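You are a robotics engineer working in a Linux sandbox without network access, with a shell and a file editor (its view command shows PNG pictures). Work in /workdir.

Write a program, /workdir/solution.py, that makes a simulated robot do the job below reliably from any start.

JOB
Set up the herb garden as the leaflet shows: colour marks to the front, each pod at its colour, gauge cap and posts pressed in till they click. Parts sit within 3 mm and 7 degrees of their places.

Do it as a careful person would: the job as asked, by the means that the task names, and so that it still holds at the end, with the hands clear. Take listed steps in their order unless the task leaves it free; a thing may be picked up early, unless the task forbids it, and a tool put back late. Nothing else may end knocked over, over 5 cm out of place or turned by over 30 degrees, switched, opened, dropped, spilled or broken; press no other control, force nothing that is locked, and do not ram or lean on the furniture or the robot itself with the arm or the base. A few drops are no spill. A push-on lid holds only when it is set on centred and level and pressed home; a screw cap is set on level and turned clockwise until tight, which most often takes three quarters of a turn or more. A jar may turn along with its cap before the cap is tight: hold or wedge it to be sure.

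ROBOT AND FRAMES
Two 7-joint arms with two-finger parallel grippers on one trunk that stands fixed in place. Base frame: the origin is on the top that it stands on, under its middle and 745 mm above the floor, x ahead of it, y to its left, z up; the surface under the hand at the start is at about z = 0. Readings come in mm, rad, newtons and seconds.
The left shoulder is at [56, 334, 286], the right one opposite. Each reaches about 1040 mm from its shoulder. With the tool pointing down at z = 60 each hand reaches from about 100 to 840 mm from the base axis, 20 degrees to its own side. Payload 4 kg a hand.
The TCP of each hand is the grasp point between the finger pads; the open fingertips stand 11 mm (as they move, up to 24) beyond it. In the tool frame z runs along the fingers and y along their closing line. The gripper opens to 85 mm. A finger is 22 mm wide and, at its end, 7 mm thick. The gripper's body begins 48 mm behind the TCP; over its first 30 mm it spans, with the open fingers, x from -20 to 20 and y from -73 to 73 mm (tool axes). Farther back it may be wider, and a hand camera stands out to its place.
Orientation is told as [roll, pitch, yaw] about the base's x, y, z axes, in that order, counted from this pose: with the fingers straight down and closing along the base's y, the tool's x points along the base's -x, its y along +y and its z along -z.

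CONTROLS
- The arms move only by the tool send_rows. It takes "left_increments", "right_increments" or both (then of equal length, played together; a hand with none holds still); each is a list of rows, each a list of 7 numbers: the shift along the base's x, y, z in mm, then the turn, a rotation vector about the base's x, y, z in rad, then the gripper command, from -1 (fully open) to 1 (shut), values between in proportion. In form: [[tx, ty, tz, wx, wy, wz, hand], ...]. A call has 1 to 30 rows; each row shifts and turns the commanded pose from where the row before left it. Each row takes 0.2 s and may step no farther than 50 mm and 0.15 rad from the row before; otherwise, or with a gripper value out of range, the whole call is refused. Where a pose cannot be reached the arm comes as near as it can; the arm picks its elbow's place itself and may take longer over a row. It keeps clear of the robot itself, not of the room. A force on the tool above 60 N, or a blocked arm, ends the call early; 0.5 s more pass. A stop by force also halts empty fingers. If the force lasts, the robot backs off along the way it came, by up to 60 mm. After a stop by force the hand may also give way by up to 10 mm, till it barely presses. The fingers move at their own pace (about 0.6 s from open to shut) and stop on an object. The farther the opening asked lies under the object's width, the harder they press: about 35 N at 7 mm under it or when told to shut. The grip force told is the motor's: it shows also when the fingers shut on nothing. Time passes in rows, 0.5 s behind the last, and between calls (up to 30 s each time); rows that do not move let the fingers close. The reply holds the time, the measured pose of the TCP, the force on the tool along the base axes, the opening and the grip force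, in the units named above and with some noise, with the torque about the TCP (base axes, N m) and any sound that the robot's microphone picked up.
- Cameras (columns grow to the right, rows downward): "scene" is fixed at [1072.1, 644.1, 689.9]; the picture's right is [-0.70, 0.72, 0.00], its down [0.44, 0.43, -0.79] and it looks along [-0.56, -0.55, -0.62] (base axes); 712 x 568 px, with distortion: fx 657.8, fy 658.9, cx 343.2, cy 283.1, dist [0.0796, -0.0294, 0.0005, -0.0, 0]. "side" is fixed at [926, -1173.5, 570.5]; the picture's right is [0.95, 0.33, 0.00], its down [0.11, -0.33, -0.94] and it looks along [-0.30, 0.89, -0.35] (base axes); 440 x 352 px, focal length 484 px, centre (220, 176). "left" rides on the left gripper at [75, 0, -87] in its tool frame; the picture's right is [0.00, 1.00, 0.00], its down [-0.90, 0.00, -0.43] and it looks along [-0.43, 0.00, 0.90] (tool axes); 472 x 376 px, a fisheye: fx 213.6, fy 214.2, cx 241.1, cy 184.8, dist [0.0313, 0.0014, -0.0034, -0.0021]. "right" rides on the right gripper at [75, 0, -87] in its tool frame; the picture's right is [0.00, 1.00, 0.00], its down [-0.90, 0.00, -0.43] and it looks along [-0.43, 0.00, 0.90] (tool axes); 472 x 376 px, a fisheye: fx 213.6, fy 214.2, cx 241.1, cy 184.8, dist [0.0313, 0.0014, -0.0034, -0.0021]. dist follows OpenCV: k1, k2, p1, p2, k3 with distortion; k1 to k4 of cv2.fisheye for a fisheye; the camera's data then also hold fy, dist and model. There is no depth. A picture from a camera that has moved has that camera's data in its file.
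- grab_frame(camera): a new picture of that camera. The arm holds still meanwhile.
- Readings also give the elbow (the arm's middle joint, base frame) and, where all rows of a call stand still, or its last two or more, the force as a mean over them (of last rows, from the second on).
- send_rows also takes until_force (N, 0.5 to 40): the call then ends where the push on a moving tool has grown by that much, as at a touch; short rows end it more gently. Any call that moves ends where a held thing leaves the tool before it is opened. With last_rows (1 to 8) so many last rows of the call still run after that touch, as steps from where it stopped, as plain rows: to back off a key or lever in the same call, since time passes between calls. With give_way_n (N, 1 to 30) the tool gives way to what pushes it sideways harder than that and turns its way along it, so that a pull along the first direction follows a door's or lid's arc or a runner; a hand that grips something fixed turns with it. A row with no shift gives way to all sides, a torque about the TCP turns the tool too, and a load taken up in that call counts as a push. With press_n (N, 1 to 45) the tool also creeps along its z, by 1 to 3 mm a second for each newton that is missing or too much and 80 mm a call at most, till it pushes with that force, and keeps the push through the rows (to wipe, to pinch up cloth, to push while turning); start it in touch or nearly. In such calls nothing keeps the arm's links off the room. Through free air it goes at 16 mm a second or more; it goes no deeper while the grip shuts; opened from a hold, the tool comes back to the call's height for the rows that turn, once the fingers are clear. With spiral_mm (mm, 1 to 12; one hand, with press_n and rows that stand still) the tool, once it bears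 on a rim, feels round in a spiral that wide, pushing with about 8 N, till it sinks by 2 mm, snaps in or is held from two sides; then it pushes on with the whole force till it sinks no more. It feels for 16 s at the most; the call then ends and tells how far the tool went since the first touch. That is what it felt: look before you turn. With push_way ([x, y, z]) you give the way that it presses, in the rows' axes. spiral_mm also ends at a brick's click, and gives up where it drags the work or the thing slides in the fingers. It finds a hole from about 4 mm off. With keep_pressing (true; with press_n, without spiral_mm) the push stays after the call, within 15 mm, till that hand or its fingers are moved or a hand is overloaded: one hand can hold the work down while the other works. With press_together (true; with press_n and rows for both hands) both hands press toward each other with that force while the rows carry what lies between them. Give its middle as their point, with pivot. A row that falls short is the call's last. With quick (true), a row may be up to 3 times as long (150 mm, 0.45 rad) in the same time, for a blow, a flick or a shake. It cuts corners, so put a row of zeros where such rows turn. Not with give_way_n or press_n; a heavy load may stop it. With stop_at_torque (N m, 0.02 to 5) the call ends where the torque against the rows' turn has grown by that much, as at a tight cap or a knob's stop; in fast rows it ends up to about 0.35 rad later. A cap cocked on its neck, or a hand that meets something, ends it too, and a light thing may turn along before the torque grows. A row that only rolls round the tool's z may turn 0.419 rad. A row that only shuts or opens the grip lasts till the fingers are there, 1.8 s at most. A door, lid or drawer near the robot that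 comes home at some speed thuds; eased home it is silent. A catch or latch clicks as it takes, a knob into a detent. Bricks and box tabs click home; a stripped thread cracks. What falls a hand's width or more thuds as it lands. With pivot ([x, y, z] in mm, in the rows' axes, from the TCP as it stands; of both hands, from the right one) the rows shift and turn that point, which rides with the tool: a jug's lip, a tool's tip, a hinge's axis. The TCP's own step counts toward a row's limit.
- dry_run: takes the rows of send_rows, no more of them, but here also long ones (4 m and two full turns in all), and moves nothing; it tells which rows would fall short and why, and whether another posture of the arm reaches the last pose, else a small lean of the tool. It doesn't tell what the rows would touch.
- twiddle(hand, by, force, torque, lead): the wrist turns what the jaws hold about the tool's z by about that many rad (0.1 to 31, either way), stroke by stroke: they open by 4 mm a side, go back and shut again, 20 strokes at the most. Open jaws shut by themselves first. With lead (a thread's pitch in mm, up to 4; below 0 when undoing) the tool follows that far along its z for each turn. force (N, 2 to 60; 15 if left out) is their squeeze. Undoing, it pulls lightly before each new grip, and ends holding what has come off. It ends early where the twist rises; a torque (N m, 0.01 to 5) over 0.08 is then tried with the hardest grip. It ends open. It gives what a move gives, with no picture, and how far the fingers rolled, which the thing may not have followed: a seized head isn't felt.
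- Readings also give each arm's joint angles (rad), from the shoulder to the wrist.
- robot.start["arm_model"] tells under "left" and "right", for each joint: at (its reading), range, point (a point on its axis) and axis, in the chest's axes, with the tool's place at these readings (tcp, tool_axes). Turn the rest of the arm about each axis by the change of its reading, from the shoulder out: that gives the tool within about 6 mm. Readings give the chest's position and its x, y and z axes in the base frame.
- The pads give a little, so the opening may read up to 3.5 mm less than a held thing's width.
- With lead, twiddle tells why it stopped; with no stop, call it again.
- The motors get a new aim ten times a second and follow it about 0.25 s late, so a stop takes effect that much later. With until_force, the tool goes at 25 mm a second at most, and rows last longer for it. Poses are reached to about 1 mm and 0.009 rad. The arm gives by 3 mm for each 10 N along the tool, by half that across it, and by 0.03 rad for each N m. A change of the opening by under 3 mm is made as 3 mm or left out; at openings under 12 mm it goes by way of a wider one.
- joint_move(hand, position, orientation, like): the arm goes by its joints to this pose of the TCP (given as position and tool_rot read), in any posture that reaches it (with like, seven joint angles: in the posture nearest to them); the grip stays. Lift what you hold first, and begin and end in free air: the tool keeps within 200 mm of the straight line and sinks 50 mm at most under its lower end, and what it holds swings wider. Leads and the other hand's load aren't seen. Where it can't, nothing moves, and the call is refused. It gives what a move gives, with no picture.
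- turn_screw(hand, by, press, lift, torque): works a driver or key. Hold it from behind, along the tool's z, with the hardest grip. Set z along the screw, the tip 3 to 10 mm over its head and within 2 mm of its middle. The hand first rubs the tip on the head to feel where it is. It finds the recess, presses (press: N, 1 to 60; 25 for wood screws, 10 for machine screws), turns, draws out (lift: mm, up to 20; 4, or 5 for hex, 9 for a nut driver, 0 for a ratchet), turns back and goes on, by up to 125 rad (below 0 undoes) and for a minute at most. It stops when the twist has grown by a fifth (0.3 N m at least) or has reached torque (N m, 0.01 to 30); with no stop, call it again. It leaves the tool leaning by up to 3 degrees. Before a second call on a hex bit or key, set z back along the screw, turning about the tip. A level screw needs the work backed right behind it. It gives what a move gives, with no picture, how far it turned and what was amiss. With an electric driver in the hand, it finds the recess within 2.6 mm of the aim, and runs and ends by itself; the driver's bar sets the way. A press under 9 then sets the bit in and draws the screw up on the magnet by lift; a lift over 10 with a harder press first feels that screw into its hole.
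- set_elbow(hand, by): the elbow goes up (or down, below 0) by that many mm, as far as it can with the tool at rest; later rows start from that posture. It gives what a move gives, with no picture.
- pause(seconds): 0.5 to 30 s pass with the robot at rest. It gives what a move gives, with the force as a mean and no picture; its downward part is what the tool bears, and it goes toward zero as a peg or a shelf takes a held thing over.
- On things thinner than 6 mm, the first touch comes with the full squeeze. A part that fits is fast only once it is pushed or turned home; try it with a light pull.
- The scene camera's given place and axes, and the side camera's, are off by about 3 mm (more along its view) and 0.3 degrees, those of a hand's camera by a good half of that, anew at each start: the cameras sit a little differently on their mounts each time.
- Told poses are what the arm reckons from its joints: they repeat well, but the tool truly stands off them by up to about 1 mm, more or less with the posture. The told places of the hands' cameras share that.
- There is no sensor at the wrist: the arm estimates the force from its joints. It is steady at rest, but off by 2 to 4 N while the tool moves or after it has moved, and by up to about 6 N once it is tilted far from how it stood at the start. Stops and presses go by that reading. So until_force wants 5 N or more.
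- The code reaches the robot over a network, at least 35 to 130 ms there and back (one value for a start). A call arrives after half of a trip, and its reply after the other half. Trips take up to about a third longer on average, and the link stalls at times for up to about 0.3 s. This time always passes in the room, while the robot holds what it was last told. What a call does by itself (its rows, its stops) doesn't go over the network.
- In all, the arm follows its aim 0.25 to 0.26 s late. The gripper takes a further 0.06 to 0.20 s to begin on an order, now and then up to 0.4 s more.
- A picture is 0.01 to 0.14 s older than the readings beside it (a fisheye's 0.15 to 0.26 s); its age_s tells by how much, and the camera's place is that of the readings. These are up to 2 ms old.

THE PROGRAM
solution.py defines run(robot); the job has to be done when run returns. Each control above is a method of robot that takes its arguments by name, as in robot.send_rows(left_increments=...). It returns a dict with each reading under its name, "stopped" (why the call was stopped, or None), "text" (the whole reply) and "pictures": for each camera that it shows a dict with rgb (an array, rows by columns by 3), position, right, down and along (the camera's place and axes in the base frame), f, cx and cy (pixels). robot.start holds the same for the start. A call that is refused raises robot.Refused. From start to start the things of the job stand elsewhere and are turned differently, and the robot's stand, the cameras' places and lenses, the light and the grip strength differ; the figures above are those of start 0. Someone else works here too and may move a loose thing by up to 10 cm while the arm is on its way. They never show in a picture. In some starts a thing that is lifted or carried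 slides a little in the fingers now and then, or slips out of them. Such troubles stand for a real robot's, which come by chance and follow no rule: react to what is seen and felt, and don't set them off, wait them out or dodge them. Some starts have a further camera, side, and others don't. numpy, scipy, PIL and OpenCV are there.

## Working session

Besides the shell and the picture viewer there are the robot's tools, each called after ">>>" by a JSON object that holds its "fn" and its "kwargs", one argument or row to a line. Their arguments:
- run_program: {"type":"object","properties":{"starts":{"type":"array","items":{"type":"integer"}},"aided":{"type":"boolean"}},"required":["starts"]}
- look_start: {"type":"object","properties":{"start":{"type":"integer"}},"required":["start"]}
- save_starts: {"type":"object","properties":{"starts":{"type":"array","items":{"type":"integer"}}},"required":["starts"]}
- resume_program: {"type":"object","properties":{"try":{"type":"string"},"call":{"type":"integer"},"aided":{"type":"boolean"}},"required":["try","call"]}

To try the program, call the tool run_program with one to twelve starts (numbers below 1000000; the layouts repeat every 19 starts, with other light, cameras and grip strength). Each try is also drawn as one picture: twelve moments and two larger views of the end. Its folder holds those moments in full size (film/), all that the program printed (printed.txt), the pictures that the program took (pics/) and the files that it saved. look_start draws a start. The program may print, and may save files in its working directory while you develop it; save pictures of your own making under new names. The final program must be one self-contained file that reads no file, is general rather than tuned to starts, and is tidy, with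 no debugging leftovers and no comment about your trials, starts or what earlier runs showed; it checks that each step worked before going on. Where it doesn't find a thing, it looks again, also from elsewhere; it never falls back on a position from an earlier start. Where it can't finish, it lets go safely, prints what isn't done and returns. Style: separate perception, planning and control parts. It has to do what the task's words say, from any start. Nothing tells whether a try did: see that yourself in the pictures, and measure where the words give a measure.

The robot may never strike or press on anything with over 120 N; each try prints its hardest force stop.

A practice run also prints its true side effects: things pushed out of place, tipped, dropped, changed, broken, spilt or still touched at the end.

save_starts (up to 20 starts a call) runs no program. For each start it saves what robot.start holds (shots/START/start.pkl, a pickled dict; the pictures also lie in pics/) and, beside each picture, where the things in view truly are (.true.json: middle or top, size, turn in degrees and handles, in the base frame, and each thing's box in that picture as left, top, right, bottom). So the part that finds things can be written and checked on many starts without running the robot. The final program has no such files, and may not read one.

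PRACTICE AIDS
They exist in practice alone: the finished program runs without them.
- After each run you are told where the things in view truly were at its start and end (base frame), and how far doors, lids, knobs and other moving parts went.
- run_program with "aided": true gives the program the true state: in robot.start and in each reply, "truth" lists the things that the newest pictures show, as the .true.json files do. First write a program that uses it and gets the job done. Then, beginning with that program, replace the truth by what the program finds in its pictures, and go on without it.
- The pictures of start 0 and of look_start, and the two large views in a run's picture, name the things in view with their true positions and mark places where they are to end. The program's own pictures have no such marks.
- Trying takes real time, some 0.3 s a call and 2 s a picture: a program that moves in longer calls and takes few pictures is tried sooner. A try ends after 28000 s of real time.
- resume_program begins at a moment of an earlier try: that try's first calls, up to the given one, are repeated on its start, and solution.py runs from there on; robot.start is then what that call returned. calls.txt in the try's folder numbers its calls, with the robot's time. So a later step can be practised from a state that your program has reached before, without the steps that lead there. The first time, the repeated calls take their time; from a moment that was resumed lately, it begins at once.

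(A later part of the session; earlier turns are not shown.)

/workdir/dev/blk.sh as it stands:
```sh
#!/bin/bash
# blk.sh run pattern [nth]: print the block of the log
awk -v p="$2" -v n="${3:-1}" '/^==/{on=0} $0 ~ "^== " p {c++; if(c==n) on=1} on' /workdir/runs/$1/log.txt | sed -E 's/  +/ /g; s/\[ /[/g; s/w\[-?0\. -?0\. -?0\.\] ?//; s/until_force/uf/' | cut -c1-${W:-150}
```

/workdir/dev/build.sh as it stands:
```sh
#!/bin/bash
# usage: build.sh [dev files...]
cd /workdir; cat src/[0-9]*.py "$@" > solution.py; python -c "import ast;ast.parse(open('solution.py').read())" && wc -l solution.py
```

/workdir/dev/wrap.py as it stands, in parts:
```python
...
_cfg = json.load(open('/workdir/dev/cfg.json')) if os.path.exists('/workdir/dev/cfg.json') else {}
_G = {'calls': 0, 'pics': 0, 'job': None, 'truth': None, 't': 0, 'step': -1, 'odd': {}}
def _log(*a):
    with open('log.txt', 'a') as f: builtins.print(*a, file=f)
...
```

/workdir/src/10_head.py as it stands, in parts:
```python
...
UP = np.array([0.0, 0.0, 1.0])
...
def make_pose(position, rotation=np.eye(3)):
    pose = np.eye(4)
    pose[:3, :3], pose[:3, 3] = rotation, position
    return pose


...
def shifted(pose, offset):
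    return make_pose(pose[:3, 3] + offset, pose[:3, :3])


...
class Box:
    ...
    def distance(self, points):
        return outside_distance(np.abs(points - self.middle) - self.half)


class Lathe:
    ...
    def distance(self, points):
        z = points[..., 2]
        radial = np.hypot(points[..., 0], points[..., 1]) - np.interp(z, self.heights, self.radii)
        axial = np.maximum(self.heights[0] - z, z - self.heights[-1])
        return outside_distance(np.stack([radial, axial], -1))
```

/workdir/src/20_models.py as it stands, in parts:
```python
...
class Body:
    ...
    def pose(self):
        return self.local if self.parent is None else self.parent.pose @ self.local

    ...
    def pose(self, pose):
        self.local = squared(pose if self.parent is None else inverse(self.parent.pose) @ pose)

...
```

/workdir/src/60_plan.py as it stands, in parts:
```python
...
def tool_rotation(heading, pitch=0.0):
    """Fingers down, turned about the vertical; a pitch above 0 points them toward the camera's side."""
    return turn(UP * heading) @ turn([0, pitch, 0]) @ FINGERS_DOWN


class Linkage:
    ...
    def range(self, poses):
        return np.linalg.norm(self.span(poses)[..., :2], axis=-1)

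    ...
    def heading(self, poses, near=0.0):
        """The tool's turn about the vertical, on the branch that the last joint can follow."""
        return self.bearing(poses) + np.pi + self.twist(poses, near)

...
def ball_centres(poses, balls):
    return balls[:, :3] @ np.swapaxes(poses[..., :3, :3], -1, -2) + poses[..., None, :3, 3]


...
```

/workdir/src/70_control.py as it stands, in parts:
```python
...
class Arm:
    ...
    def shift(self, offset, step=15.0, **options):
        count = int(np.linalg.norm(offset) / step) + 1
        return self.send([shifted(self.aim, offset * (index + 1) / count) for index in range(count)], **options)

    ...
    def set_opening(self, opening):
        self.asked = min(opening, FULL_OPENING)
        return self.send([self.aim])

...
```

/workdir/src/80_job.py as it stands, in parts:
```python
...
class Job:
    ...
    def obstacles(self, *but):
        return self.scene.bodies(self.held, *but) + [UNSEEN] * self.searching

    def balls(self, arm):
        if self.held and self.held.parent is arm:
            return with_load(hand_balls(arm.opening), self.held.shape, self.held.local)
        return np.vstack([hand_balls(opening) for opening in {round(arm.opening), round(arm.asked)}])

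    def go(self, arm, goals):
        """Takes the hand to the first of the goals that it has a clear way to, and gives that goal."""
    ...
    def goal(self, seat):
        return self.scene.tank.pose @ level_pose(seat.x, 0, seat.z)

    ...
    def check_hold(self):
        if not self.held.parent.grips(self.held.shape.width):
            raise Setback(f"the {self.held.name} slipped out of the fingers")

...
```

>>> {"fn": "resume_program", "kwargs": {
  "try": "013_start31",
  "call": 47,
  "aided": true
}}

```text
start 31: the program ran to its end; ended at 162 s after 74 calls; force stops 0; side effects: none; picture: runs/014_start31/film.png
truly, at the start (base frame, mm): herb garden tank middle [527.0, -27.0, 35.0], turned 144.0 degrees; planting deck middle [467.0, -398.0, 24.0], turned 178.0 degrees; level float middle [389.0, 323.0, 51.0], turned 94.0 degrees; pod basket middle [650.0, 265.0, 27.0], turned 94.0 degrees; basil pod middle [518.0, 331.0, 31.0], turned 94.0 degrees; pod dome middle [640.0, 414.0, 26.0], turned 94.0 degrees; pod basket middle [587.0, 261.0, 27.0], turned 94.0 degrees; chive pod middle [645.0, 340.0, 31.0], turned 94.0 degrees; pod dome middle [577.0, 410.0, 26.0], turned 94.0 degrees; pod basket middle [523.0, 256.0, 27.0], turned 94.0 degrees; dill pod middle [454.0, 327.0, 31.0], turned 94.0 degrees; pod dome middle [513.0, 406.0, 26.0], turned 94.0 degrees; pod basket middle [459.0, 252.0, 27.0], turned 94.0 degrees; chilli pod middle [582.0, 335.0, 31.0], turned 94.0 degrees; pod dome middle [449.0, 402.0, 26.0], turned 94.0 degrees; grow lamp middle [500.0, -284.0, 28.0], turned 178.0 degrees
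truly, at the end (base frame, mm): herb garden tank middle [520.0, -29.0, 35.0], turned 144.0 degrees; planting deck middle [520.0, -29.0, 74.0], turned 144.0 degrees; level float middle [519.0, -29.0, 53.0], turned 58.0 degrees; pod basket middle [650.0, 265.0, 27.0], turned 94.0 degrees; basil pod middle [518.0, 331.0, 31.0], turned 94.0 degrees; pod dome middle [640.0, 414.0, 26.0], turned 94.0 degrees; pod basket middle [587.0, 261.0, 27.0], turned 94.0 degrees; chive pod middle [645.0, 340.0, 31.0], turned 94.0 degrees; pod dome middle [577.0, 410.0, 26.0], turned 94.0 degrees; pod basket middle [523.0, 256.0, 27.0], turned 94.0 degrees; dill pod middle [454.0, 327.0, 31.0], turned 94.0 degrees; pod dome middle [513.0, 406.0, 26.0], turned 94.0 degrees; pod basket middle [459.0, 252.0, 27.0], turned 94.0 degrees; chilli pod middle [582.0, 335.0, 31.0], turned 94.0 degrees; pod dome middle [449.0, 402.0, 26.0], turned 94.0 degrees; grow lamp middle [500.0, -284.0, 28.0], turned 178.0 degrees
t161.7 The herb garden is set up.
```

```bash
cd /workdir && W=170 dev/blk.sh 014_start31 deck 1 | grep -v "pic \|true held" | head -40; tail -1 runs/014_start31/log.txt
cat >> dev/wrap.py <<'EOF'
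# practice only: let go of chosen parts on purpose, to try the recovery
_bring = Job.bring
def _dropping(j, seat):
    plan = _cfg.get('drops', {})
    key = seat.name.split()[-1]
    if key in plan and not _G.get('dropped' + key):
        _G['dropped' + key] = True
        arm, part = j.held.parent, j.held
        rng = np.random.default_rng(int(abs(j.scene.tank.pose[1, 3]) * 7 + len(key) * 1000 + j.link.start['left_position'][0]) + _cfg.get('seed', 0))
        if rng.random() < _cfg.get('chance', 1):
            route_to = j.goal(seat)[:3, 3]
            for _ in range(200):
                u = rng.uniform(0.1, 1.0); spot = part.middle * (1 - u) + route_to * u + rng.normal(0, 1, 3) * [60, 40, 0] * (key != 'deck'); spot[2] = 20
                if key == 'deck' or (min(b.distance(spot) for b in j.obstacles()) > 55 and spot[0] < 640): break
            tilt = 0 if key == 'deck' else rng.uniform(*plan[key]) * rng.choice([-1, 1])
            tool = make_pose([spot[0], spot[1], 0], tool_rotation(arm.linkage.heading(arm.pose) + rng.uniform(-0.8, 0.8), tilt))
            low = ball_centres(tool, j.balls(arm))[:, 2] - j.balls(arm)[:, 3]
            try:
                j.go(arm, [shifted(tool, UP * (h - low.min())) for h in ((90, 100) if key == 'deck' else (30, 50, 80))])
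                _log(f'DROP {key} at {spot.round()} tilt {tilt:.1f}')
                asked = arm.asked; arm.set_opening(part.shape.width + 14); arm.shift(UP * 70); arm.set_opening(asked)
            except NoWay: _log('no drop')
            j.check_hold()
    return _bring(j, seat)
Job.bring = _dropping
EOF
dev/build.sh dev/wrap.py; echo '{"drops": {"deck": [0,0], "float": [0.2,0.8], "cap": [0.7,1.0], "basket": [0.7,1.0], "pod": [0.3,0.9], "dome": [0.8,1.05], "post": [0.2,0.7]}, "chance": 0.6}' > dev/cfg.json
```

```text
== deck 0 t80.2 cpu 6
 choose 21 deck [498. -127. 45.] lean 0.81 right pitch 0.2 cost 3.9 to [528. -27. 62.] lean 0.00
 #67 t87.5 r n5 d[39.8 22.6 -125.1] w[0. 0. 21.] -> [501.7, -185.9, 156.5] F[-1.2 0.1 -0.5] o85.3/0.0 
 #70 t89.2 r n5 d[-83.4 81.7 -0. ] w[0. 0. 248.] -> [418.4, -104.1, 157.1] F[-0.7 -0.7 -0.1] o85.3/0.0 
 #74 t90.7 r n4 d[36.8 -43.3 -30. ] w[0. 0. -123.] -> [455.7, -147.1, 126.2] F[-1.9 -0.5 -0.2] o85.3/0.1 
 refine True deck edge 0.60 [501.5 -119.7 37.3] yaw 144.79 tilt [-421. -591.]
 #78 t93.6 r n8 d[32.4 8.1 -3.8] w[389. -465. 505.] -> [488.2, -138.9, 123.7] F[-0.1 0.7 -0.8] o40.5/0.0 
 refine True deck edge 0.58 [501.5 -119.8 37.2] yaw 144.77 tilt [-421. -592.]
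 #80 t96.9 r n12 d[0. 0. -59.2] {'uf': 8.0} -> [487.7, -138.1, 64.9] F[0.4 1.1 1. ] o40.5/0.1 
 #81 t98.0 r n1 d[0. 0. 0.] -> [487.6, -138.2, 64.8] F[0.4 1. 1.1] o26.0/30.8 
 #82 t99.2 r n3 d[0. 0. 25.] -> [487.5, -138.4, 89.9] F[0.1 2.2 -3.3] o26.0/30.1 
 #84 t102.7 r n12 d[42.9 115.4 37.2] w[-656. 474. -11.] -> [530.3, -23.1, 126.3] F[-1.8 -0.6 -1. ] o26.0/30.7 
 held 0.94 moved [-0.5 0.1 -0.7] [1. -3. 4.]
 garden True 0.91/0.45/404 [529.4 -28.5 -0. ] yaw 144.17 tilt [0. 1.]
 #87 t105.5 r n3 d[1.8 -1.1 -16.4] w[0. -0. 3.] -> [532.3, -24.3, 110.0] F[-1.6 -0.4 -0.8] o26.0/31.0 
 #88 t106.5 r n2 d[-0.6 -0.1 -0. ] w[-0. 0. 5.] -> [531.5, -23.3, 110.5] F[-1.2 -1. -1.9] o26.0/30.8 
 #89 t107.4 r n2 d[-0. -0.8 -0.4] w[-0. -0. -4.] -> [532.2, -25.0, 110.0] F[-1. -0.2 -0.7] o26.0/30.7 
 #90 t108.4 r n2 d[-0.5 0.4 -0. ] w[0. -0. -4.] -> [531.1, -24.5, 109.2] F[-1.8 -0.7 0.3] o26.0/30.6 
 #91 t109.3 r n2 d[0.3 0.2 0.5] w[-0. -0. 4.] -> [531.2, -24.5, 110.1] F[-1.3 -0.4 -0.2] o26.0/30.5 
 part in tank frame [0.1 0.5 75.2] yaw -0.25 tilt [3. -7.] 1.12
 #92 t110.9 r n4 d[0. 0. -15.2] {'uf': 8.0} -> [532.4, -23.9, 101.9] F[-1.9 0.4 0.8] o26.0/30.9 TOUCH 
 part in tank frame [-0.7 -0.8 66.9] yaw -0.19 tilt [8. -3.] 1.0
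 held 0.66 moved [-0.3 0.8 -0.1] [1. 1. 11.]
 #95 t129.7 r n3 d[0. 0. 0.] {'press_n': 10, 'spiral_mm': 4} -> [523.5, -24.3, 95.5] F[-0.8 -1.2 7. ] o26.0/30.8 {'the right tool went since the first touch': [-8.8, -0.5
 part in tank frame [5.2 6. 60.8] yaw -1.36 tilt [20. -32.] 
 #96 t131.4 r n1 d[0. 0. 0.] -> [523.4, -24.2, 95.4] F[-0.4 -2. 0.3] o35.1/0.1 
 #97 t132.6 r n3 d[0. 0. 37.5] -> [519.6, -19.8, 128.5] F[-2.3 -0.2 -0.9] o35.1/0.1 
 ODD tank [520.0, -29.0, 35.0] yaw 144.0 tilt 0 true - belief [-9. -1. -0.]
 ODD deck [520.0, -29.0, 74.0] yaw 144.0 tilt 0 true - belief [-9. -1. -0.]
 garden True 0.80/0.76/1085 [520.3 -29.7 0.6] yaw 143.85 tilt [-0. 1.]
 seated True deck colour None edge [0.69, 0.65] 0.86/0.84/732 [0.2 -0.5 62.4] yaw -0.01 tilt [-1. 1.]
 saved state 3 at call 99
end t161.7 cpu 12 joints [1.12 1.1  1.43 2.15 0.97 1.57 0.52] [1.11 0.93 0.84 2.24 0.72 1.51 1.53]
2271 solution.py
```

>>> {"fn": "run_program", "kwargs": {
  "starts": [1,2,3,4,5,6],
  "aided": true
}}

```text
start 1: the program ran to its end; ended at 827 s after 1109 calls; force stops 0; side effects: none; picture: runs/015_start1/film.png
truly, at the start (base frame, mm): herb garden tank middle [461.0, -50.0, 35.0], turned 66.0 degrees; planting deck middle [419.0, -448.0, 24.0], turned -176.0 degrees; level float middle [334.0, 298.0, 51.0], turned 91.0 degrees; pod basket middle [592.0, 228.0, 27.0], turned 91.0 degrees; basil pod middle [463.0, 301.0, 31.0], turned 91.0 degrees; pod dome middle [589.0, 378.0, 26.0], turned 91.0 degrees; pod basket middle [528.0, 227.0, 27.0], turned 91.0 degrees; chive pod middle [591.0, 303.0, 31.0], turned 91.0 degrees; pod dome middle [525.0, 377.0, 26.0], turned 91.0 degrees; pod basket middle [464.0, 226.0, 27.0], turned 91.0 degrees;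 dill pod middle [399.0, 300.0, 31.0], turned 91.0 degrees; pod dome middle [461.0, 376.0, 26.0], turned 91.0 degrees; pod basket middle [400.0, 225.0, 27.0], turned 91.0 degrees; chilli pod middle [527.0, 302.0, 31.0], turned 91.0 degrees; pod dome middle [397.0, 375.0, 26.0], turned 91.0 degrees; grow lamp middle [440.0, -331.0, 28.0], turned -176.0 degrees
truly, at the end (base frame, mm): herb garden tank middle [467.0, -63.0, 35.0], turned 66.0 degrees; planting deck middle [467.0, -63.0, 74.0], turned 67.0 degrees; level float middle [467.0, -64.0, 53.0], turned 105.0 degrees; pod basket middle [448.0, -107.0, 61.0], turned 54.0 degrees; basil pod middle [513.0, 115.0, 14.0], turned -106.0 degrees; pod dome middle [589.0, 378.0, 26.0], turned 91.0 degrees; pod basket middle [425.0, -158.0, 61.0], turned 56.0 degrees; chive pod middle [591.0, 303.0, 31.0], turned 91.0 degrees; pod dome middle [525.0, 377.0, 26.0], turned 91.0 degrees; pod basket middle [509.0, 32.0, 61.0], turned 56.0 degrees; dill pod middle [399.0, 300.0, 31.0], turned 91.0 degrees; pod dome middle [461.0, 376.0, 26.0], turned 91.0 degrees; pod basket middle [485.0, -20.0, 61.0], turned 23.0 degrees; chilli pod middle [527.0, 302.0, 31.0], turned 91.0 degrees; pod dome middle [397.0, 375.0, 26.0], turned 91.0 degrees; grow lamp middle [440.0, -331.0, 28.0], turned -176.0 degrees
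t104.0 Setback: the float slipped out of the fingers.
t229.2 Setback: the cap slipped out of the fingers.
t344.7 Setback: no cap is to be seen.
t496.4 Setback: the basket slipped out of the fingers.
t513.8 Setback: the left arm fell short.
t528.8 Setback: the left arm fell short.
t543.3 Setback: the left arm fell short.
t705.1 Setback: the green pod slipped out of the fingers.
t726.8 Setback: there is no way to bring a green pod.
t750.9 Setback: there is no way to bring a green pod.
t775.1 Setback: there is no way to bring a green pod.
t799.0 Setback: there is no way to bring a green pod.
t823.0 Setback: there is no way to bring a green pod.
t827.3 Not done: green pod, purple pod, yellow pod, red pod, dome, dome, dome, dome, post, post, lamp.

start 2: the program ran to its end; ended at 1258 s after 1068 calls; force stops 0; side effects: none; picture: runs/015_start2/film.png
truly, at the start (base frame, mm): herb garden tank middle [525.0, -80.0, 35.0], turned -89.0 degrees; planting deck middle [494.0, -478.0, 24.0], turned 177.0 degrees; level float middle [394.0, 253.0, 51.0], turned 89.0 degrees; pod basket middle [650.0, 175.0, 27.0], turned 89.0 degrees; basil pod middle [523.0, 251.0, 31.0], turned 89.0 degrees; pod dome middle [652.0, 325.0, 26.0], turned 89.0 degrees; pod basket middle [586.0, 176.0, 27.0], turned 89.0 degrees; chive pod middle [651.0, 250.0, 31.0], turned 89.0 degrees; pod dome middle [588.0, 326.0, 26.0], turned 89.0 degrees; pod basket middle [522.0, 177.0, 27.0], turned 89.0 degrees; dill pod middle [459.0, 252.0, 31.0], turned 89.0 degrees; pod dome middle [524.0, 326.0, 26.0], turned 89.0 degrees; pod basket middle [458.0, 177.0, 27.0], turned 89.0 degrees; chilli pod middle [587.0, 251.0, 31.0], turned 89.0 degrees; pod dome middle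 [460.0, 327.0, 26.0], turned 89.0 degrees; grow lamp middle [528.0, -365.0, 28.0], turned 177.0 degrees
truly, at the end (base frame, mm): herb garden tank middle [547.0, -55.0, 35.0], turned -93.0 degrees; planting deck middle [547.0, -54.0, 74.0], turned -93.0 degrees; level float middle [548.0, -54.0, 53.0], turned 39.0 degrees; pod basket middle [543.0, -158.0, 61.0], turned 87.0 degrees; basil pod middle [551.0, 50.0, 68.0], turned 42.0 degrees; pod dome middle [552.0, 50.0, 92.0], turned 26.0 degrees; pod basket middle [552.0, 50.0, 61.0], turned 71.0 degrees; chive pod middle [548.0, -8.0, 68.0], turned 28.0 degrees; pod dome middle [549.0, -7.0, 92.0], turned 10.0 degrees; pod basket middle [549.0, -7.0, 61.0], turned 28.0 degrees; dill pod middle [545.0, -102.0, 68.0], turned 71.0 degrees; pod dome middle [546.0, -101.0, 92.0], turned 16.0 degrees; pod basket middle [546.0, -101.0, 61.0], turned 40.0 degrees; chilli pod middle [543.0, -158.0, 68.0], turned 57.0 degrees; pod dome middle [543.0, -158.0, 92.0], turned 42.0 degrees; grow lamp middle [547.0, -56.0, 225.0], turned -93.0 degrees
t124.9 Setback: the float slipped out of the fingers.
t224.3 Setback: the float does not go in.
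t289.5 Setback: the fingers met something beside the float.
t387.0 Setback: the float does not go in.
t484.2 Setback: the float does not go in.
t597.8 Setback: the basket slipped out of the fingers.
t780.7 Setback: no basket is to be seen.
t893.4 Setback: no basket is to be seen.
t1258.4 The herb garden is set up.

start 3: the program ran to its end; ended at 613 s after 508 calls; force stops 0; side effects: none; picture: runs/015_start3/film.png
truly, at the start (base frame, mm): herb garden tank middle [483.0, 21.0, 35.0], turned -78.0 degrees; planting deck middle [505.0, -376.0, 24.0], turned -179.0 degrees; level float middle [402.0, 349.0, 51.0], turned 88.0 degrees; pod basket middle [657.0, 267.0, 27.0], turned 88.0 degrees; basil pod middle [531.0, 346.0, 31.0], turned 88.0 degrees; pod dome middle [661.0, 417.0, 26.0], turned 88.0 degrees; pod basket middle [598.0, 259.0, 27.0], turned 89.0 degrees; chive pod middle [659.0, 342.0, 31.0], turned 88.0 degrees; pod dome middle [598.0, 419.0, 26.0], turned 88.0 degrees; pod basket middle [529.0, 271.0, 27.0], turned 88.0 degrees; dill pod middle [467.0, 347.0, 31.0], turned 88.0 degrees; pod dome middle [534.0, 421.0, 26.0], turned 88.0 degrees; pod basket middle [465.0, 272.0, 27.0], turned 88.0 degrees; chilli pod middle [595.0, 344.0, 31.0], turned 88.0 degrees; pod dome middle [470.0, 422.0, 26.0], turned 88.0 degrees; grow lamp middle [530.0, -261.0, 28.0], turned -179.0 degrees
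truly, at the end (base frame, mm): herb garden tank middle [480.0, 21.0, 35.0], turned -80.0 degrees; planting deck middle [479.0, 22.0, 74.0], turned -80.0 degrees; level float middle [479.0, 21.0, 53.0], turned 53.0 degrees; pod basket middle [470.0, 68.0, 61.0], turned 67.0 degrees; basil pod middle [460.0, 123.0, 68.0], turned 52.0 degrees; pod dome middle [531.0, 280.0, 28.0], turned 105.0 degrees; pod basket middle [460.0, 124.0, 61.0], turned 66.0 degrees; chive pod middle [470.0, 68.0, 68.0], turned 53.0 degrees; pod dome middle [460.0, 124.0, 92.0], turned 40.0 degrees; pod basket middle [486.0, -24.0, 61.0], turned 40.0 degrees; dill pod middle [486.0, -25.0, 68.0], turned 40.0 degrees; pod dome middle [470.0, 68.0, 92.0], turned 40.0 degrees; pod basket middle [498.0, -80.0, 61.0], turned 53.0 degrees; chilli pod middle [497.0, -80.0, 68.0], turned 39.0 degrees; pod dome middle [486.0, -24.0, 92.0], turned -35.0 degrees; grow lamp middle [530.0, -261.0, 28.0], turned -179.0 degrees
t164.0 Setback: the cap slipped out of the fingers.
t446.5 Setback: the dome slipped out of the fingers.
t565.8 Setback: the left arm has no clear way.
t573.2 Setback: the left arm has no clear way.
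t580.5 Setback: the left arm has no clear way.
t587.9 Setback: the left arm has no clear way.
t595.2 Setback: the left arm has no clear way.
t602.5 Setback: the left arm has no clear way.
t612.9 Not done: dome, post, post, lamp.

start 4: the program ran to its end; ended at 846 s after 757 calls; force stops 0; side effects: none; picture: runs/015_start4/film.png
truly, at the start (base frame, mm): herb garden tank middle [517.0, 72.0, 35.0], turned 23.0 degrees; planting deck middle [495.0, -329.0, 24.0], turned 174.0 degrees; level float middle [392.0, 349.0, 51.0], turned 94.0 degrees; pod basket middle [654.0, 293.0, 27.0], turned 94.0 degrees; basil pod middle [521.0, 358.0, 31.0], turned 94.0 degrees; pod dome middle [643.0, 442.0, 26.0], turned 94.0 degrees; pod basket middle [590.0, 288.0, 27.0], turned 94.0 degrees; chive pod middle [648.0, 367.0, 31.0], turned 94.0 degrees; pod dome middle [579.0, 438.0, 26.0], turned 94.0 degrees; pod basket middle [526.0, 283.0, 27.0], turned 94.0 degrees; dill pod middle [457.0, 353.0, 31.0], turned 94.0 degrees; pod dome middle [515.0, 433.0, 26.0], turned 94.0 degrees; pod basket middle [462.0, 279.0, 27.0], turned 94.0 degrees; chilli pod middle [585.0, 363.0, 31.0], turned 94.0 degrees; pod dome middle [451.0, 428.0, 26.0], turned 94.0 degrees; grow lamp middle [535.0, -217.0, 28.0], turned 174.0 degrees
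truly, at the end (base frame, mm): herb garden tank middle [511.0, 70.0, 35.0], turned 22.0 degrees; planting deck middle [511.0, 71.0, 74.0], turned 22.0 degrees; level float middle [510.0, 70.0, 53.0], turned 57.0 degrees; pod basket middle [554.0, 89.0, 61.0], turned 70.0 degrees; basil pod middle [414.0, 31.0, 68.0], turned 64.0 degrees; pod dome middle [415.0, 31.0, 92.0], turned 72.0 degrees; pod basket middle [467.0, 53.0, 61.0], turned 86.0 degrees; chive pod middle [468.0, 53.0, 68.0], turned 71.0 degrees; pod dome middle [466.0, 53.0, 92.0], turned 86.0 degrees; pod basket middle [415.0, 31.0, 61.0], turned 55.0 degrees; dill pod middle [553.0, 88.0, 68.0], turned 41.0 degrees; pod dome middle [554.0, 89.0, 92.0], turned 86.0 degrees; pod basket middle [607.0, 111.0, 61.0], turned 72.0 degrees; chilli pod middle [606.0, 110.0, 68.0], turned 73.0 degrees; pod dome middle [607.0, 111.0, 92.0], turned 53.0 degrees; grow lamp middle [535.0, -217.0, 28.0], turned 174.0 degrees
solution.py:2227: RuntimeWarning: invalid value encountered in arccos
  _wrap(Job, 'choose', lambda r, j, ts, e: _log(' choose', len(ts), *([] if r is None else [r.part.name, r.part.middle.round(), f'lean {lean_of(r.part.pose):.2f}', r.hand, f'pitch {np.arccos(-r.grip[2,2]):.1f} cost {r.cost:.1f} to', r.goal[:3, 3].round(), f'lean {lean_of(r.goal):.2f}'])))
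t85.6 Setback: the deck slipped out of the fingers.
t201.5 Setback: the cap slipped out of the fingers.
t357.8 Setback: the green pod slipped out of the fingers.
t632.3 Setback: the post slipped out of the fingers.
t697.6 Setback: the fingers missed the post.
t727.3 Setback: the fingers met something beside the post.
t758.4 Setback: the fingers missed the post.
t786.6 Setback: the fingers met something beside the post.
t816.1 Setback: the fingers met something beside the post.
t845.7 Setback: the fingers met something beside the post.
t846.5 Not done: post, lamp.

start 5: the program ran to its end; ended at 344 s after 294 calls; force stops 0; side effects: none; picture: runs/015_start5/film.png
truly, at the start (base frame, mm): herb garden tank middle [551.0, -6.0, 35.0], turned 110.0 degrees; planting deck middle [468.0, -392.0, 24.0], turned -180.0 degrees; level float middle [389.0, 347.0, 51.0], turned 92.0 degrees; pod basket middle [649.0, 283.0, 27.0], turned 92.0 degrees; basil pod middle [517.0, 353.0, 31.0], turned 92.0 degrees; pod dome middle [642.0, 433.0, 26.0], turned 92.0 degrees; pod basket middle [585.0, 280.0, 27.0], turned 92.0 degrees; chive pod middle [645.0, 358.0, 31.0], turned 92.0 degrees; pod dome middle [578.0, 430.0, 26.0], turned 92.0 degrees; pod basket middle [521.0, 278.0, 27.0], turned 92.0 degrees; dill pod middle [454.0, 350.0, 31.0], turned 92.0 degrees; pod dome middle [514.0, 428.0, 26.0], turned 92.0 degrees; pod basket middle [457.0, 275.0, 27.0], turned 92.0 degrees; chilli pod middle [581.0, 355.0, 31.0], turned 92.0 degrees; pod dome middle [450.0, 425.0, 26.0], turned 92.0 degrees; grow lamp middle [495.0, -277.0, 28.0], turned -180.0 degrees
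truly, at the end (base frame, mm): herb garden tank middle [550.0, -7.0, 35.0], turned 109.0 degrees; planting deck middle [550.0, -6.0, 74.0], turned 109.0 degrees; level float middle [385.0, 195.0, 9.0], turned 66.0 degrees; pod basket middle [649.0, 283.0, 27.0], turned 92.0 degrees; basil pod middle [517.0, 353.0, 31.0], turned 92.0 degrees; pod dome middle [642.0, 433.0, 26.0], turned 92.0 degrees; pod basket middle [585.0, 280.0, 27.0], turned 92.0 degrees; chive pod middle [645.0, 358.0, 31.0], turned 92.0 degrees; pod dome middle [578.0, 430.0, 26.0], turned 92.0 degrees; pod basket middle [521.0, 278.0, 27.0], turned 92.0 degrees; dill pod middle [454.0, 350.0, 31.0], turned 92.0 degrees; pod dome middle [514.0, 428.0, 26.0], turned 92.0 degrees; pod basket middle [457.0, 275.0, 27.0], turned 92.0 degrees; chilli pod middle [581.0, 355.0, 31.0], turned 92.0 degrees; pod dome middle [450.0, 425.0, 26.0], turned 92.0 degrees; grow lamp middle [495.0, -277.0, 28.0], turned -180.0 degrees
t117.7 Setback: the float slipped out of the fingers.
t159.9 Setback: the fingers met something beside the float.
t204.1 Setback: the fingers met something beside the float.
t248.9 Setback: the fingers met something beside the float.
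t292.0 Setback: the fingers met something beside the float.
t336.0 Setback: the fingers met something beside the float.
t343.9 Not done: float, cap, basket, basket, basket, basket, green pod, purple pod, yellow pod, red pod, dome, dome, dome, dome, post, post, lamp.

start 6: the program ran to its end; ended at 738 s after 573 calls; force stops 0; side effects: none; picture: runs/015_start6/film.png
truly, at the start (base frame, mm): herb garden tank middle [499.0, 14.0, 35.0], turned 129.0 degrees; planting deck middle [489.0, -395.0, 24.0], turned -176.0 degrees; level float middle [388.0, 345.0, 51.0], turned 90.0 degrees; pod basket middle [645.0, 270.0, 27.0], turned 90.0 degrees; basil pod middle [517.0, 345.0, 31.0], turned 90.0 degrees; pod dome middle [645.0, 420.0, 26.0], turned 90.0 degrees; pod basket middle [581.0, 270.0, 27.0], turned 90.0 degrees; chive pod middle [645.0, 345.0, 31.0], turned 90.0 degrees; pod dome middle [581.0, 420.0, 26.0], turned 90.0 degrees; pod basket middle [517.0, 270.0, 27.0], turned 90.0 degrees; dill pod middle [453.0, 345.0, 31.0], turned 90.0 degrees; pod dome middle [517.0, 420.0, 26.0], turned 90.0 degrees; pod basket middle [453.0, 270.0, 27.0], turned 90.0 degrees; chilli pod middle [581.0, 345.0, 31.0], turned 90.0 degrees; pod dome middle [446.0, 411.0, 26.0], turned -22.0 degrees; grow lamp middle [522.0, -253.0, 28.0], turned 15.0 degrees
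truly, at the end (base frame, mm): herb garden tank middle [500.0, 13.0, 35.0], turned 129.0 degrees; planting deck middle [501.0, 14.0, 74.0], turned 129.0 degrees; level float middle [501.0, 13.0, 53.0], turned 54.0 degrees; pod basket middle [566.0, -67.0, 61.0], turned 55.0 degrees; basil pod middle [567.0, -67.0, 68.0], turned 50.0 degrees; pod dome middle [531.0, -22.0, 92.0], turned 40.0 degrees; pod basket middle [531.0, -22.0, 61.0], turned 69.0 degrees; chive pod middle [530.0, -22.0, 68.0], turned 54.0 degrees; pod dome middle [566.0, -67.0, 92.0], turned 39.0 degrees; pod basket middle [472.0, 50.0, 61.0], turned 63.0 degrees; dill pod middle [473.0, 51.0, 68.0], turned 54.0 degrees; pod dome middle [435.0, 94.0, 92.0], turned 65.0 degrees; pod basket middle [435.0, 95.0, 61.0], turned 67.0 degrees; chilli pod middle [435.0, 96.0, 68.0], turned 52.0 degrees; pod dome middle [472.0, 50.0, 92.0], turned -16.0 degrees; grow lamp middle [501.0, 12.0, 225.0], turned 129.0 degrees
t87.5 Setback: the deck slipped out of the fingers.
t321.2 Setback: the green pod slipped out of the fingers.
t449.0 Setback: the dome slipped out of the fingers.
t737.9 The herb garden is set up.
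```

```bash
cd /workdir && cat > dev/ev.sh <<'EOF'
#!/bin/bash
# ev.sh run: the events of a log
grep -E "^==|DROP|ODD|!!| choose| free|search|refine False|dry|STOP|SLID|^end" /workdir/runs/$1/log.txt | awk '/^== [^r]/{h=$0; next} /choose/ && / lean 0.0[0-9] (left|right)/{next} {if(h){print h; h=""}; print}' | sed -E 's/  +/ /g; s/\[ /[/g; s/\.0([],])/\1/g; s/ cpu [0-9]+//' | uniq -c | sed -E 's/^ +1 //' | cut -c1-${W:-140}
EOF
chmod +x dev/ev.sh; dev/ev.sh 015_start1 | head -75
```

```text
 search, missing then ['green pod', 'purple pod', 'yellow pod', 'red pod', 'basket', 'dome', 'float', 'post']
 search, missing then []
== deck 0 t47.8
 #60 t81.2 r n3 d[0. 0. 0.] w[0. 0. 0.] {'press_n': 10, 'spiral_mm': 4} -> [461.4, -50.7, 95.9] F[-0.6 0.2 5. ] o25.2/28.7 STOP stopped in r
== float 0 t83.4
DROP float at [318. 80. 20.] tilt -0.6
!! Setback: the float slipped out of the fingers.
== recover t104.0
 ODD float [332, 73, 9] yaw 68.0 tilt 90 true - belief [99. 99. 99.]
 search, missing then []
== float 0 t123.6
 choose 1 float [333. 74. 12.] lean 1.57 right pitch 1.0 cost 17.9 to [461. -49. 6.] lean 0.00
 ODD tank [467, -63, 35] yaw 66.0 tilt 0 true - belief [2. -10. -0.]
 ODD deck [467, -64, 74] yaw 66.0 tilt 0 true - belief [2. -11. -0.]
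      2  true held - belief, tool axes [1.1 -3.4 -1.9] tilt 2 vs 0.4 SLID
 ODD float [467, -64, 53] yaw 105.0 tilt 0 true - belief [2. -11. -0.]
== cap 0 t210.5
DROP cap at [535. -455. 20.] tilt -0.8
!! Setback: the cap slipped out of the fingers.
== recover t229.2
     10  search, missing then ['cap']
== cap 0 t344.7
 choose 0
!! Setback: no cap is to be seen.
== recover t344.7
      7  search, missing then ['cap']
 search, missing then []
== cap 0 t438.3
 choose 3 cap [535. -451. 20.] lean 1.57 right pitch 0.8 cost 6.3 to [468. -63. 70.] lean 0.00
== basket -104.0 t477.3
DROP basket at [449. 159. 20.] tilt -0.8
!! Setback: the basket slipped out of the fingers.
== recover t496.4
     24  dry left hand would fall short: row 1, 2 (row 1: joint 6 at its end (1 is at the shoulder); short by 19.0 mm and 0.0 rad; another p
 ODD basket [346, 95, 19] yaw -6.0 tilt 77 true - belief [-54. -130. -8.]
     12  dry left hand would fall short: row 1, 2, 3 (row 1: joint 6 at its end (1 is at the shoulder); short by 19.0 mm and 0.0 rad; anothe
     36  dry left hand would fall short: row 1, 2 (row 1: joint 6 at its end (1 is at the shoulder); short by 19.0 mm and 0.0 rad; another p
      8  dry left hand would fall short: row 1, 2, 3 (row 1: joint 6 at its end (1 is at the shoulder); short by 19.0 mm and 0.0 rad; anothe
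 dry left hand would fall short: row 1, 2 (row 1: joint 6 at its end (1 is at the shoulder); short by 19.0 mm and 0.0 rad; another posture o
      3  dry left hand would fall short: row 1, 2, 3 (row 1: joint 6 at its end (1 is at the shoulder); short by 19.0 mm and 0.0 rad; anothe
     36  dry left hand would fall short: row 1, 2 (row 1: joint 6 at its end (1 is at the shoulder); short by 19.0 mm and 0.0 rad; another p
!! Setback: the left arm fell short.
== recover t513.8
     25  dry left hand would fall short: row 1, 2 (row 1: joint 6 at its end (1 is at the shoulder); short by 8.0 mm and 0.0 rad; another po
 dry left hand would fall short: row 1, 2, 3 (row 1: joint 6 at its end (1 is at the shoulder); short by 8.0 mm and 0.0 rad; another posture
 dry left hand would fall short: row 1, 2 (row 1: joint 6 at its end (1 is at the shoulder); short by 8.0 mm and 0.0 rad; another posture of
 dry left hand would fall short: row 1, 2, 3 (row 1: joint 6 at its end (1 is at the shoulder); short by 8.0 mm and 0.0 rad; another posture
 dry left hand would fall short: row 1, 2 (row 1: joint 6 at its end (1 is at the shoulder); short by 8.0 mm and 0.0 rad; another posture of
 dry left hand would fall short: row 1, 2, 3 (row 1: joint 6 at its end (1 is at the shoulder); short by 8.0 mm and 0.0 rad; another posture
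 dry left hand would fall short: row 1, 2 (row 1: joint 6 at its end (1 is at the shoulder); short by 8.0 mm and 0.0 rad; another posture of
 dry left hand would fall short: row 1, 2, 3 (row 1: joint 6 at its end (1 is at the shoulder); short by 8.0 mm and 0.0 rad; another posture
      3  dry left hand would fall short: row 1, 2 (row 1: joint 6 at its end (1 is at the shoulder); short by 8.0 mm and 0.0 rad; another po
 dry left hand would fall short: row 1, 2, 3 (row 1: joint 6 at its end (1 is at the shoulder); short by 8.0 mm and 0.0 rad; another posture
     84  dry left hand would fall short: row 1, 2 (row 1: joint 6 at its end (1 is at the shoulder); short by 8.0 mm and 0.0 rad; another po
!! Setback: the left arm fell short.
== recover t528.8
     25  dry left hand would fall short: row 1, 2 (row 1: joint 6 at its end (1 is at the shoulder); short by 8.0 mm and 0.0 rad; another po
 dry left hand would fall short: row 1, 2, 3 (row 1: joint 6 at its end (1 is at the shoulder); short by 8.0 mm and 0.0 rad; another posture
 dry left hand would fall short: row 1, 2 (row 1: joint 6 at its end (1 is at the shoulder); short by 8.0 mm and 0.0 rad; another posture of
 dry left hand would fall short: row 1, 2, 3 (row 1: joint 6 at its end (1 is at the shoulder); short by 8.0 mm and 0.0 rad; another posture
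 dry left hand would fall short: row 1, 2 (row 1: joint 6 at its end (1 is at the shoulder); short by 8.0 mm and 0.0 rad; another posture of
 dry left hand would fall short: row 1, 2, 3 (row 1: joint 6 at its end (1 is at the shoulder); short by 8.0 mm and 0.0 rad; another posture
 dry left hand would fall short: row 1, 2 (row 1: joint 6 at its end (1 is at the shoulder); short by 8.0 mm and 0.0 rad; another posture of
 dry left hand would fall short: row 1, 2, 3 (row 1: joint 6 at its end (1 is at the shoulder); short by 8.0 mm and 0.0 rad; another posture
      3  dry left hand would fall short: row 1, 2 (row 1: joint 6 at its end (1 is at the shoulder); short by 8.0 mm and 0.0 rad; another po
 dry left hand would fall short: row 1, 2, 3 (row 1: joint 6 at its end (1 is at the shoulder); short by 8.0 mm and 0.0 rad; another posture
     84  dry left hand would fall short: row 1, 2 (row 1: joint 6 at its end (1 is at the shoulder); short by 8.0 mm and 0.0 rad; another po
!! Setback: the left arm fell short.
== recover t543.3
 search, missing then []
== basket -104.0 t560.4
 true held - belief, tool axes [1.3 0.8 -3.1] tilt 0 vs 0.1 SLID
 true held - belief, tool axes [0.9 1.8 -3.1] tilt 0 vs 0.1 SLID
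== basket 104.0 t629.4
 choose 0
```

```bash
cd /workdir && dev/ev.sh 015_start5 | head -12; W=170 dev/blk.sh 015_start5 float 2 | tail -22
```

```text
 search, missing then ['green pod', 'purple pod', 'yellow pod', 'red pod', 'basket', 'dome', 'float', 'post']
 search, missing then []
== float 0 t100.4
DROP float at [343. 107. 20.] tilt 0.4
!! Setback: the float slipped out of the fingers.
== recover t117.7
 ODD float [385, 195, 9] yaw 66.0 tilt 90 true - belief [99. 99. 99.]
 search, missing then []
== float 0 t132.6
 choose 0
 free [[370, 173], [370, 53], [400, -37], [400, -127], [460, 203], [580, 203]]
 choose 5 float [386. 195. 12.] lean 1.57 right pitch 2.2 cost 5.6 to [400. -174. 9.] lean 1.57
 pic 34 left #100
 #102 t139.7 l n5 d[25.3 121. 0. ] w[0. 0. 254.] -> [469.5, 162.0, 307.2] F[-1.2 -1.2 -1. ] o85.2/0.1 
 pic 35 left #103
 pic 36 scene #104
 free [[370.0, 173.0], [370.0, 53.0], [400.0, -37.0], [400.0, -127.0], [460.0, 203.0], [580.0, 203.0]]
 choose 5 float [386. 195. 12.] lean 1.57 right pitch 2.2 cost 5.6 to [400. -174. 9.] lean 1.57
 #106 t143.0 l n7 d[-124.4 -6.6 -181.2] w[0. 0. -164.] -> [344.7, 155.0, 125.7] F[-2.1 -0.3 0.1] o85.2/0.1 
 pic 37 left #107
 #109 t145.8 l n10 d[12.1 111.8 40. ] w[0. -0. 339.] -> [357.7, 266.1, 166.1] F[-0.5 -0.6 -1.4] o85.2/0.1 
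 pic 38 left #110
 pic 39 scene #111
 #112 t148.5 l n10 d[18.3 283.3 200.7] w[0. 0. 829.] -> [375.5, 550.2, 367.4] F[-0.5 -1.7 -1.9] o85.2/0.0 
 #114 t152.6 r n17 d[-72.7 566. -271.4] w[0. 0. 1219.] -> [362.9, 155.1, 94.8] F[-0.7 0. -0.4] o84.8/0.1 
 pic 40 right #115
 pic 41 right #116
 refine True float edge 0.58 [428.3 175.4 12.7] yaw -13.27 tilt [-911. 413.]
 #118 t156.6 r n15 d[7.9 46.7 -28.6] w[490. 150. 1697.] -> [370.7, 201.7, 65.8] F[0.8 0.5 0.2] o32.4/0.1 
 pic 42 right #119
 refine True float edge 0.59 [426.7 176.1 12.8] yaw 75.05 tilt [-910. 414.]
 #120 t157.7 r n2 d[-2.9 1.2 0.4] -> [368.5, 203.2, 66.6] F[0.3 0.3 -1.5] o32.4/0.0 
 #121 t159.9 r n7 d[0. 0. -33.5] {'uf': 8.0} -> [368.5, 203.1, 40.4] F[0.7 1.8 2. ] o32.4/0.2 TOUCH 
!! Setback: the fingers met something beside the float.
```

```bash
cd /workdir && for r in 1 2 3 4 6; do echo "#### $r"; dev/ev.sh 015_start$r | grep -v "dry\|STOP\|SLID\| free\|search" | grep -A4 "DROP\|choose [1-9].*lean [13]" | grep -v "^--\|^==\|slipped" | cut -c1-125 | head -24; done
```

```text
#### 1
DROP float at [318. 80. 20.] tilt -0.6
 ODD float [332, 73, 9] yaw 68.0 tilt 90 true - belief [99. 99. 99.]
 choose 1 float [333. 74. 12.] lean 1.57 right pitch 1.0 cost 17.9 to [461. -49. 6.] lean 0.00
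 ODD tank [467, -63, 35] yaw 66.0 tilt 0 true - belief [2. -10. -0.]
 ODD deck [467, -64, 74] yaw 66.0 tilt 0 true - belief [2. -11. -0.]
 ODD float [467, -64, 53] yaw 105.0 tilt 0 true - belief [2. -11. -0.]
DROP cap at [535. -455. 20.] tilt -0.8
 choose 0
 choose 3 cap [535. -451. 20.] lean 1.57 right pitch 0.8 cost 6.3 to [468. -63. 70.] lean 0.00
DROP basket at [449. 159. 20.] tilt -0.8
 ODD basket [346, 95, 19] yaw -6.0 tilt 77 true - belief [-54. -130. -8.]
!! Setback: the left arm fell short.
 choose 21 basket [347. 95. 19.] lean 1.34 right pitch 0.6 cost 3.1 to [317. -32. 0.] lean 0.00
DROP pod at [528. 161. 20.] tilt 0.8
 ODD green pod [513, 115, 14] yaw -106.0 tilt 84 true - belief [99. 99. 99.]
#### 2
DROP float at [400. -121. 20.] tilt -0.4
 ODD float [348, -11, 9] yaw 119.0 tilt 90 true - belief [99. 99. 99.]
 choose 1 float [348. -11. 13.] lean 1.57 left pitch 1.0 cost 17.1 to [524. -83. 6.] lean 0.00
 ODD tank [530, -76, 35] yaw -89.0 tilt 0 true - belief [6. 6. 0.]
 ODD deck [530, -77, 74] yaw -89.0 tilt 0 true - belief [6. 5. 0.]
!! Setback: the float does not go in.
 choose 30 float [349. -10. 11.] lean 1.57 left pitch 1.6 cost 2.8 to [316. -43. 11.] lean 1.57
 choose 2 float [349. -10. 11.] lean 1.57 left pitch 0.8 cost 12.6 to [526. -75. 6.] lean 0.00
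!! Setback: the fingers met something beside the float.
 choose 2 float [348. -10. 13.] lean 1.57 left pitch 1.0 cost 11.8 to [527. -75. 6.] lean 0.00
 ODD tank [536, -72, 35] yaw -90.0 tilt 0 true - belief [8. 3. 0.]
 ODD deck [537, -72, 74] yaw -90.0 tilt 0 true - belief [9. 3. 0.]
 ODD deck [535, -71, 74] yaw -90.0 tilt 0 true - belief [7. 4. 0.]
!! Setback: the float does not go in.
 choose 2 float [348. -11. 11.] lean 1.57 left pitch 1.0 cost 11.6 to [537. -68. 6.] lean 0.00
!! Setback: the float does not go in.
 choose 5 float [348. -11. 11.] lean 1.57 left pitch 0.8 cost 10.4 to [540. -63. 6.] lean 0.00
 ODD tank [547, -55, 35] yaw -93.0 tilt 0 true - belief [6. 8. 0.]
 ODD deck [546, -54, 74] yaw -93.0 tilt 0 true - belief [5. 9. 0.]
 ODD float [548, -54, 53] yaw 39.0 tilt 0 true - belief [7. 9. 0.]
DROP basket at [396. 60. 20.] tilt -0.9
 ODD basket [387, 52, 19] yaw 134.0 tilt 77 true - belief [-71. -126. -8.]
 choose 21 basket [388. 52. 19.] lean 1.34 left pitch 0.6 cost 3.6 to [427. -265. 0.] lean 0.00
#### 3
DROP cap at [628. -44. 20.] tilt -0.9
 choose 4 cap [627. -36. 16.] lean 1.57 right pitch 0.8 cost 8.4 to [483. 22. 70.] lean 0.00
DROP dome at [615. 304. 20.] tilt 1.0
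 ODD dome [531, 280, 29] yaw 104.0 tilt 90 true - belief [-2. -141. 3.]
 choose 2 dome [530. 278. 27.] lean 1.61 left pitch 0.8 cost 7.2 to [497. -81. 70.] lean 0.00
!! Setback: the left arm has no clear way.
!! Setback: the left arm has no clear way.
#### 4
DROP deck at [511. -46. 20.] tilt 0.0
 ODD deck [511, -51, 66] yaw 141.0 tilt 17 true - belief [99. 99. 99.]
DROP cap at [567. -106. 20.] tilt 0.7
 choose 3 cap [567. -99. 17.] lean 1.57 right pitch 0.8 cost 6.8 to [511. 69. 70.] lean 0.00
DROP pod at [468. 266. 20.] tilt 0.6
 ODD green pod [467, 265, 18] yaw 151.0 tilt 84 true - belief [99. 99. 99.]
 refine False post edge 0.18 [397.9 274.1 4. ] yaw 0.00 tilt [2. -0.]
 choose 21 green pod [468. 265. 17.] lean 1.47 right pitch 0.8 cost 4.0 to [451. -110. 0.] lean 0.00
DROP post at [394. 179. 20.] tilt 0.3
 choose 1 post [344. 204. 13.] lean 1.57 left pitch 0.6 cost 6.2 to [648. 126. 52.] lean 0.00
!! Setback: the fingers missed the post.
 choose 1 post [351. 205. 13.] lean 1.57 left pitch 0.6 cost 6.3 to [648. 126. 51.] lean 0.00
!! Setback: the fingers met something beside the post.
 choose 1 post [351. 205. 13.] lean 1.58 left pitch 0.6 cost 6.4 to [648. 126. 51.] lean 0.00
!! Setback: the fingers missed the post.
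 choose 3 post [355. 205. 13.] lean 1.57 left pitch 0.8 cost 4.8 to [648. 126. 51.] lean 0.00
!! Setback: the fingers met something beside the post.
 choose 3 post [355. 205. 13.] lean 1.57 left pitch 0.8 cost 4.8 to [648. 126. 51.] lean 0.00
!! Setback: the fingers met something beside the post.
 choose 1 post [354. 205. 13.] lean 1.56 left pitch 0.6 cost 6.0 to [648. 126. 51.] lean 0.00
!! Setback: the fingers met something beside the post.
!! Not done: post, lamp.
end t846.5 joints [1.35 1.04 1.21 2.35 1.16 1.66 3.07] [1.09 1.22 0.79 1.89 0.87 1.85 2.41]
#### 6
DROP deck at [495. -224. 20.] tilt 0.0
 ODD deck [491, -206, 35] yaw -168.0 tilt 29 true - belief [99. 99. 99.]
DROP pod at [567. 127. 20.] tilt -0.4
 ODD green pod [545, 118, 27] yaw 115.0 tilt 0 true - belief [99. 99. 99.]
DROP dome at [512. 325. 20.] tilt 0.8
 ODD dome [466, 266, 29] yaw -162.0 tilt 90 true - belief [20. -146. 3.]
 refine False post edge 0.19 [388.2 421.6 4. ] yaw -0.00 tilt [-2. -4.]
 choose 42 dome [466. 267. 27.] lean 1.60 right pitch 2.2 cost 2.7 to [455. -152. 24.] lean 1.60
 choose 3 dome [471. -167. 25.] lean 1.60 right pitch 1.0 cost 7.6 to [435. 94. 70.] lean 0.00
!! The herb garden is set up.
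```

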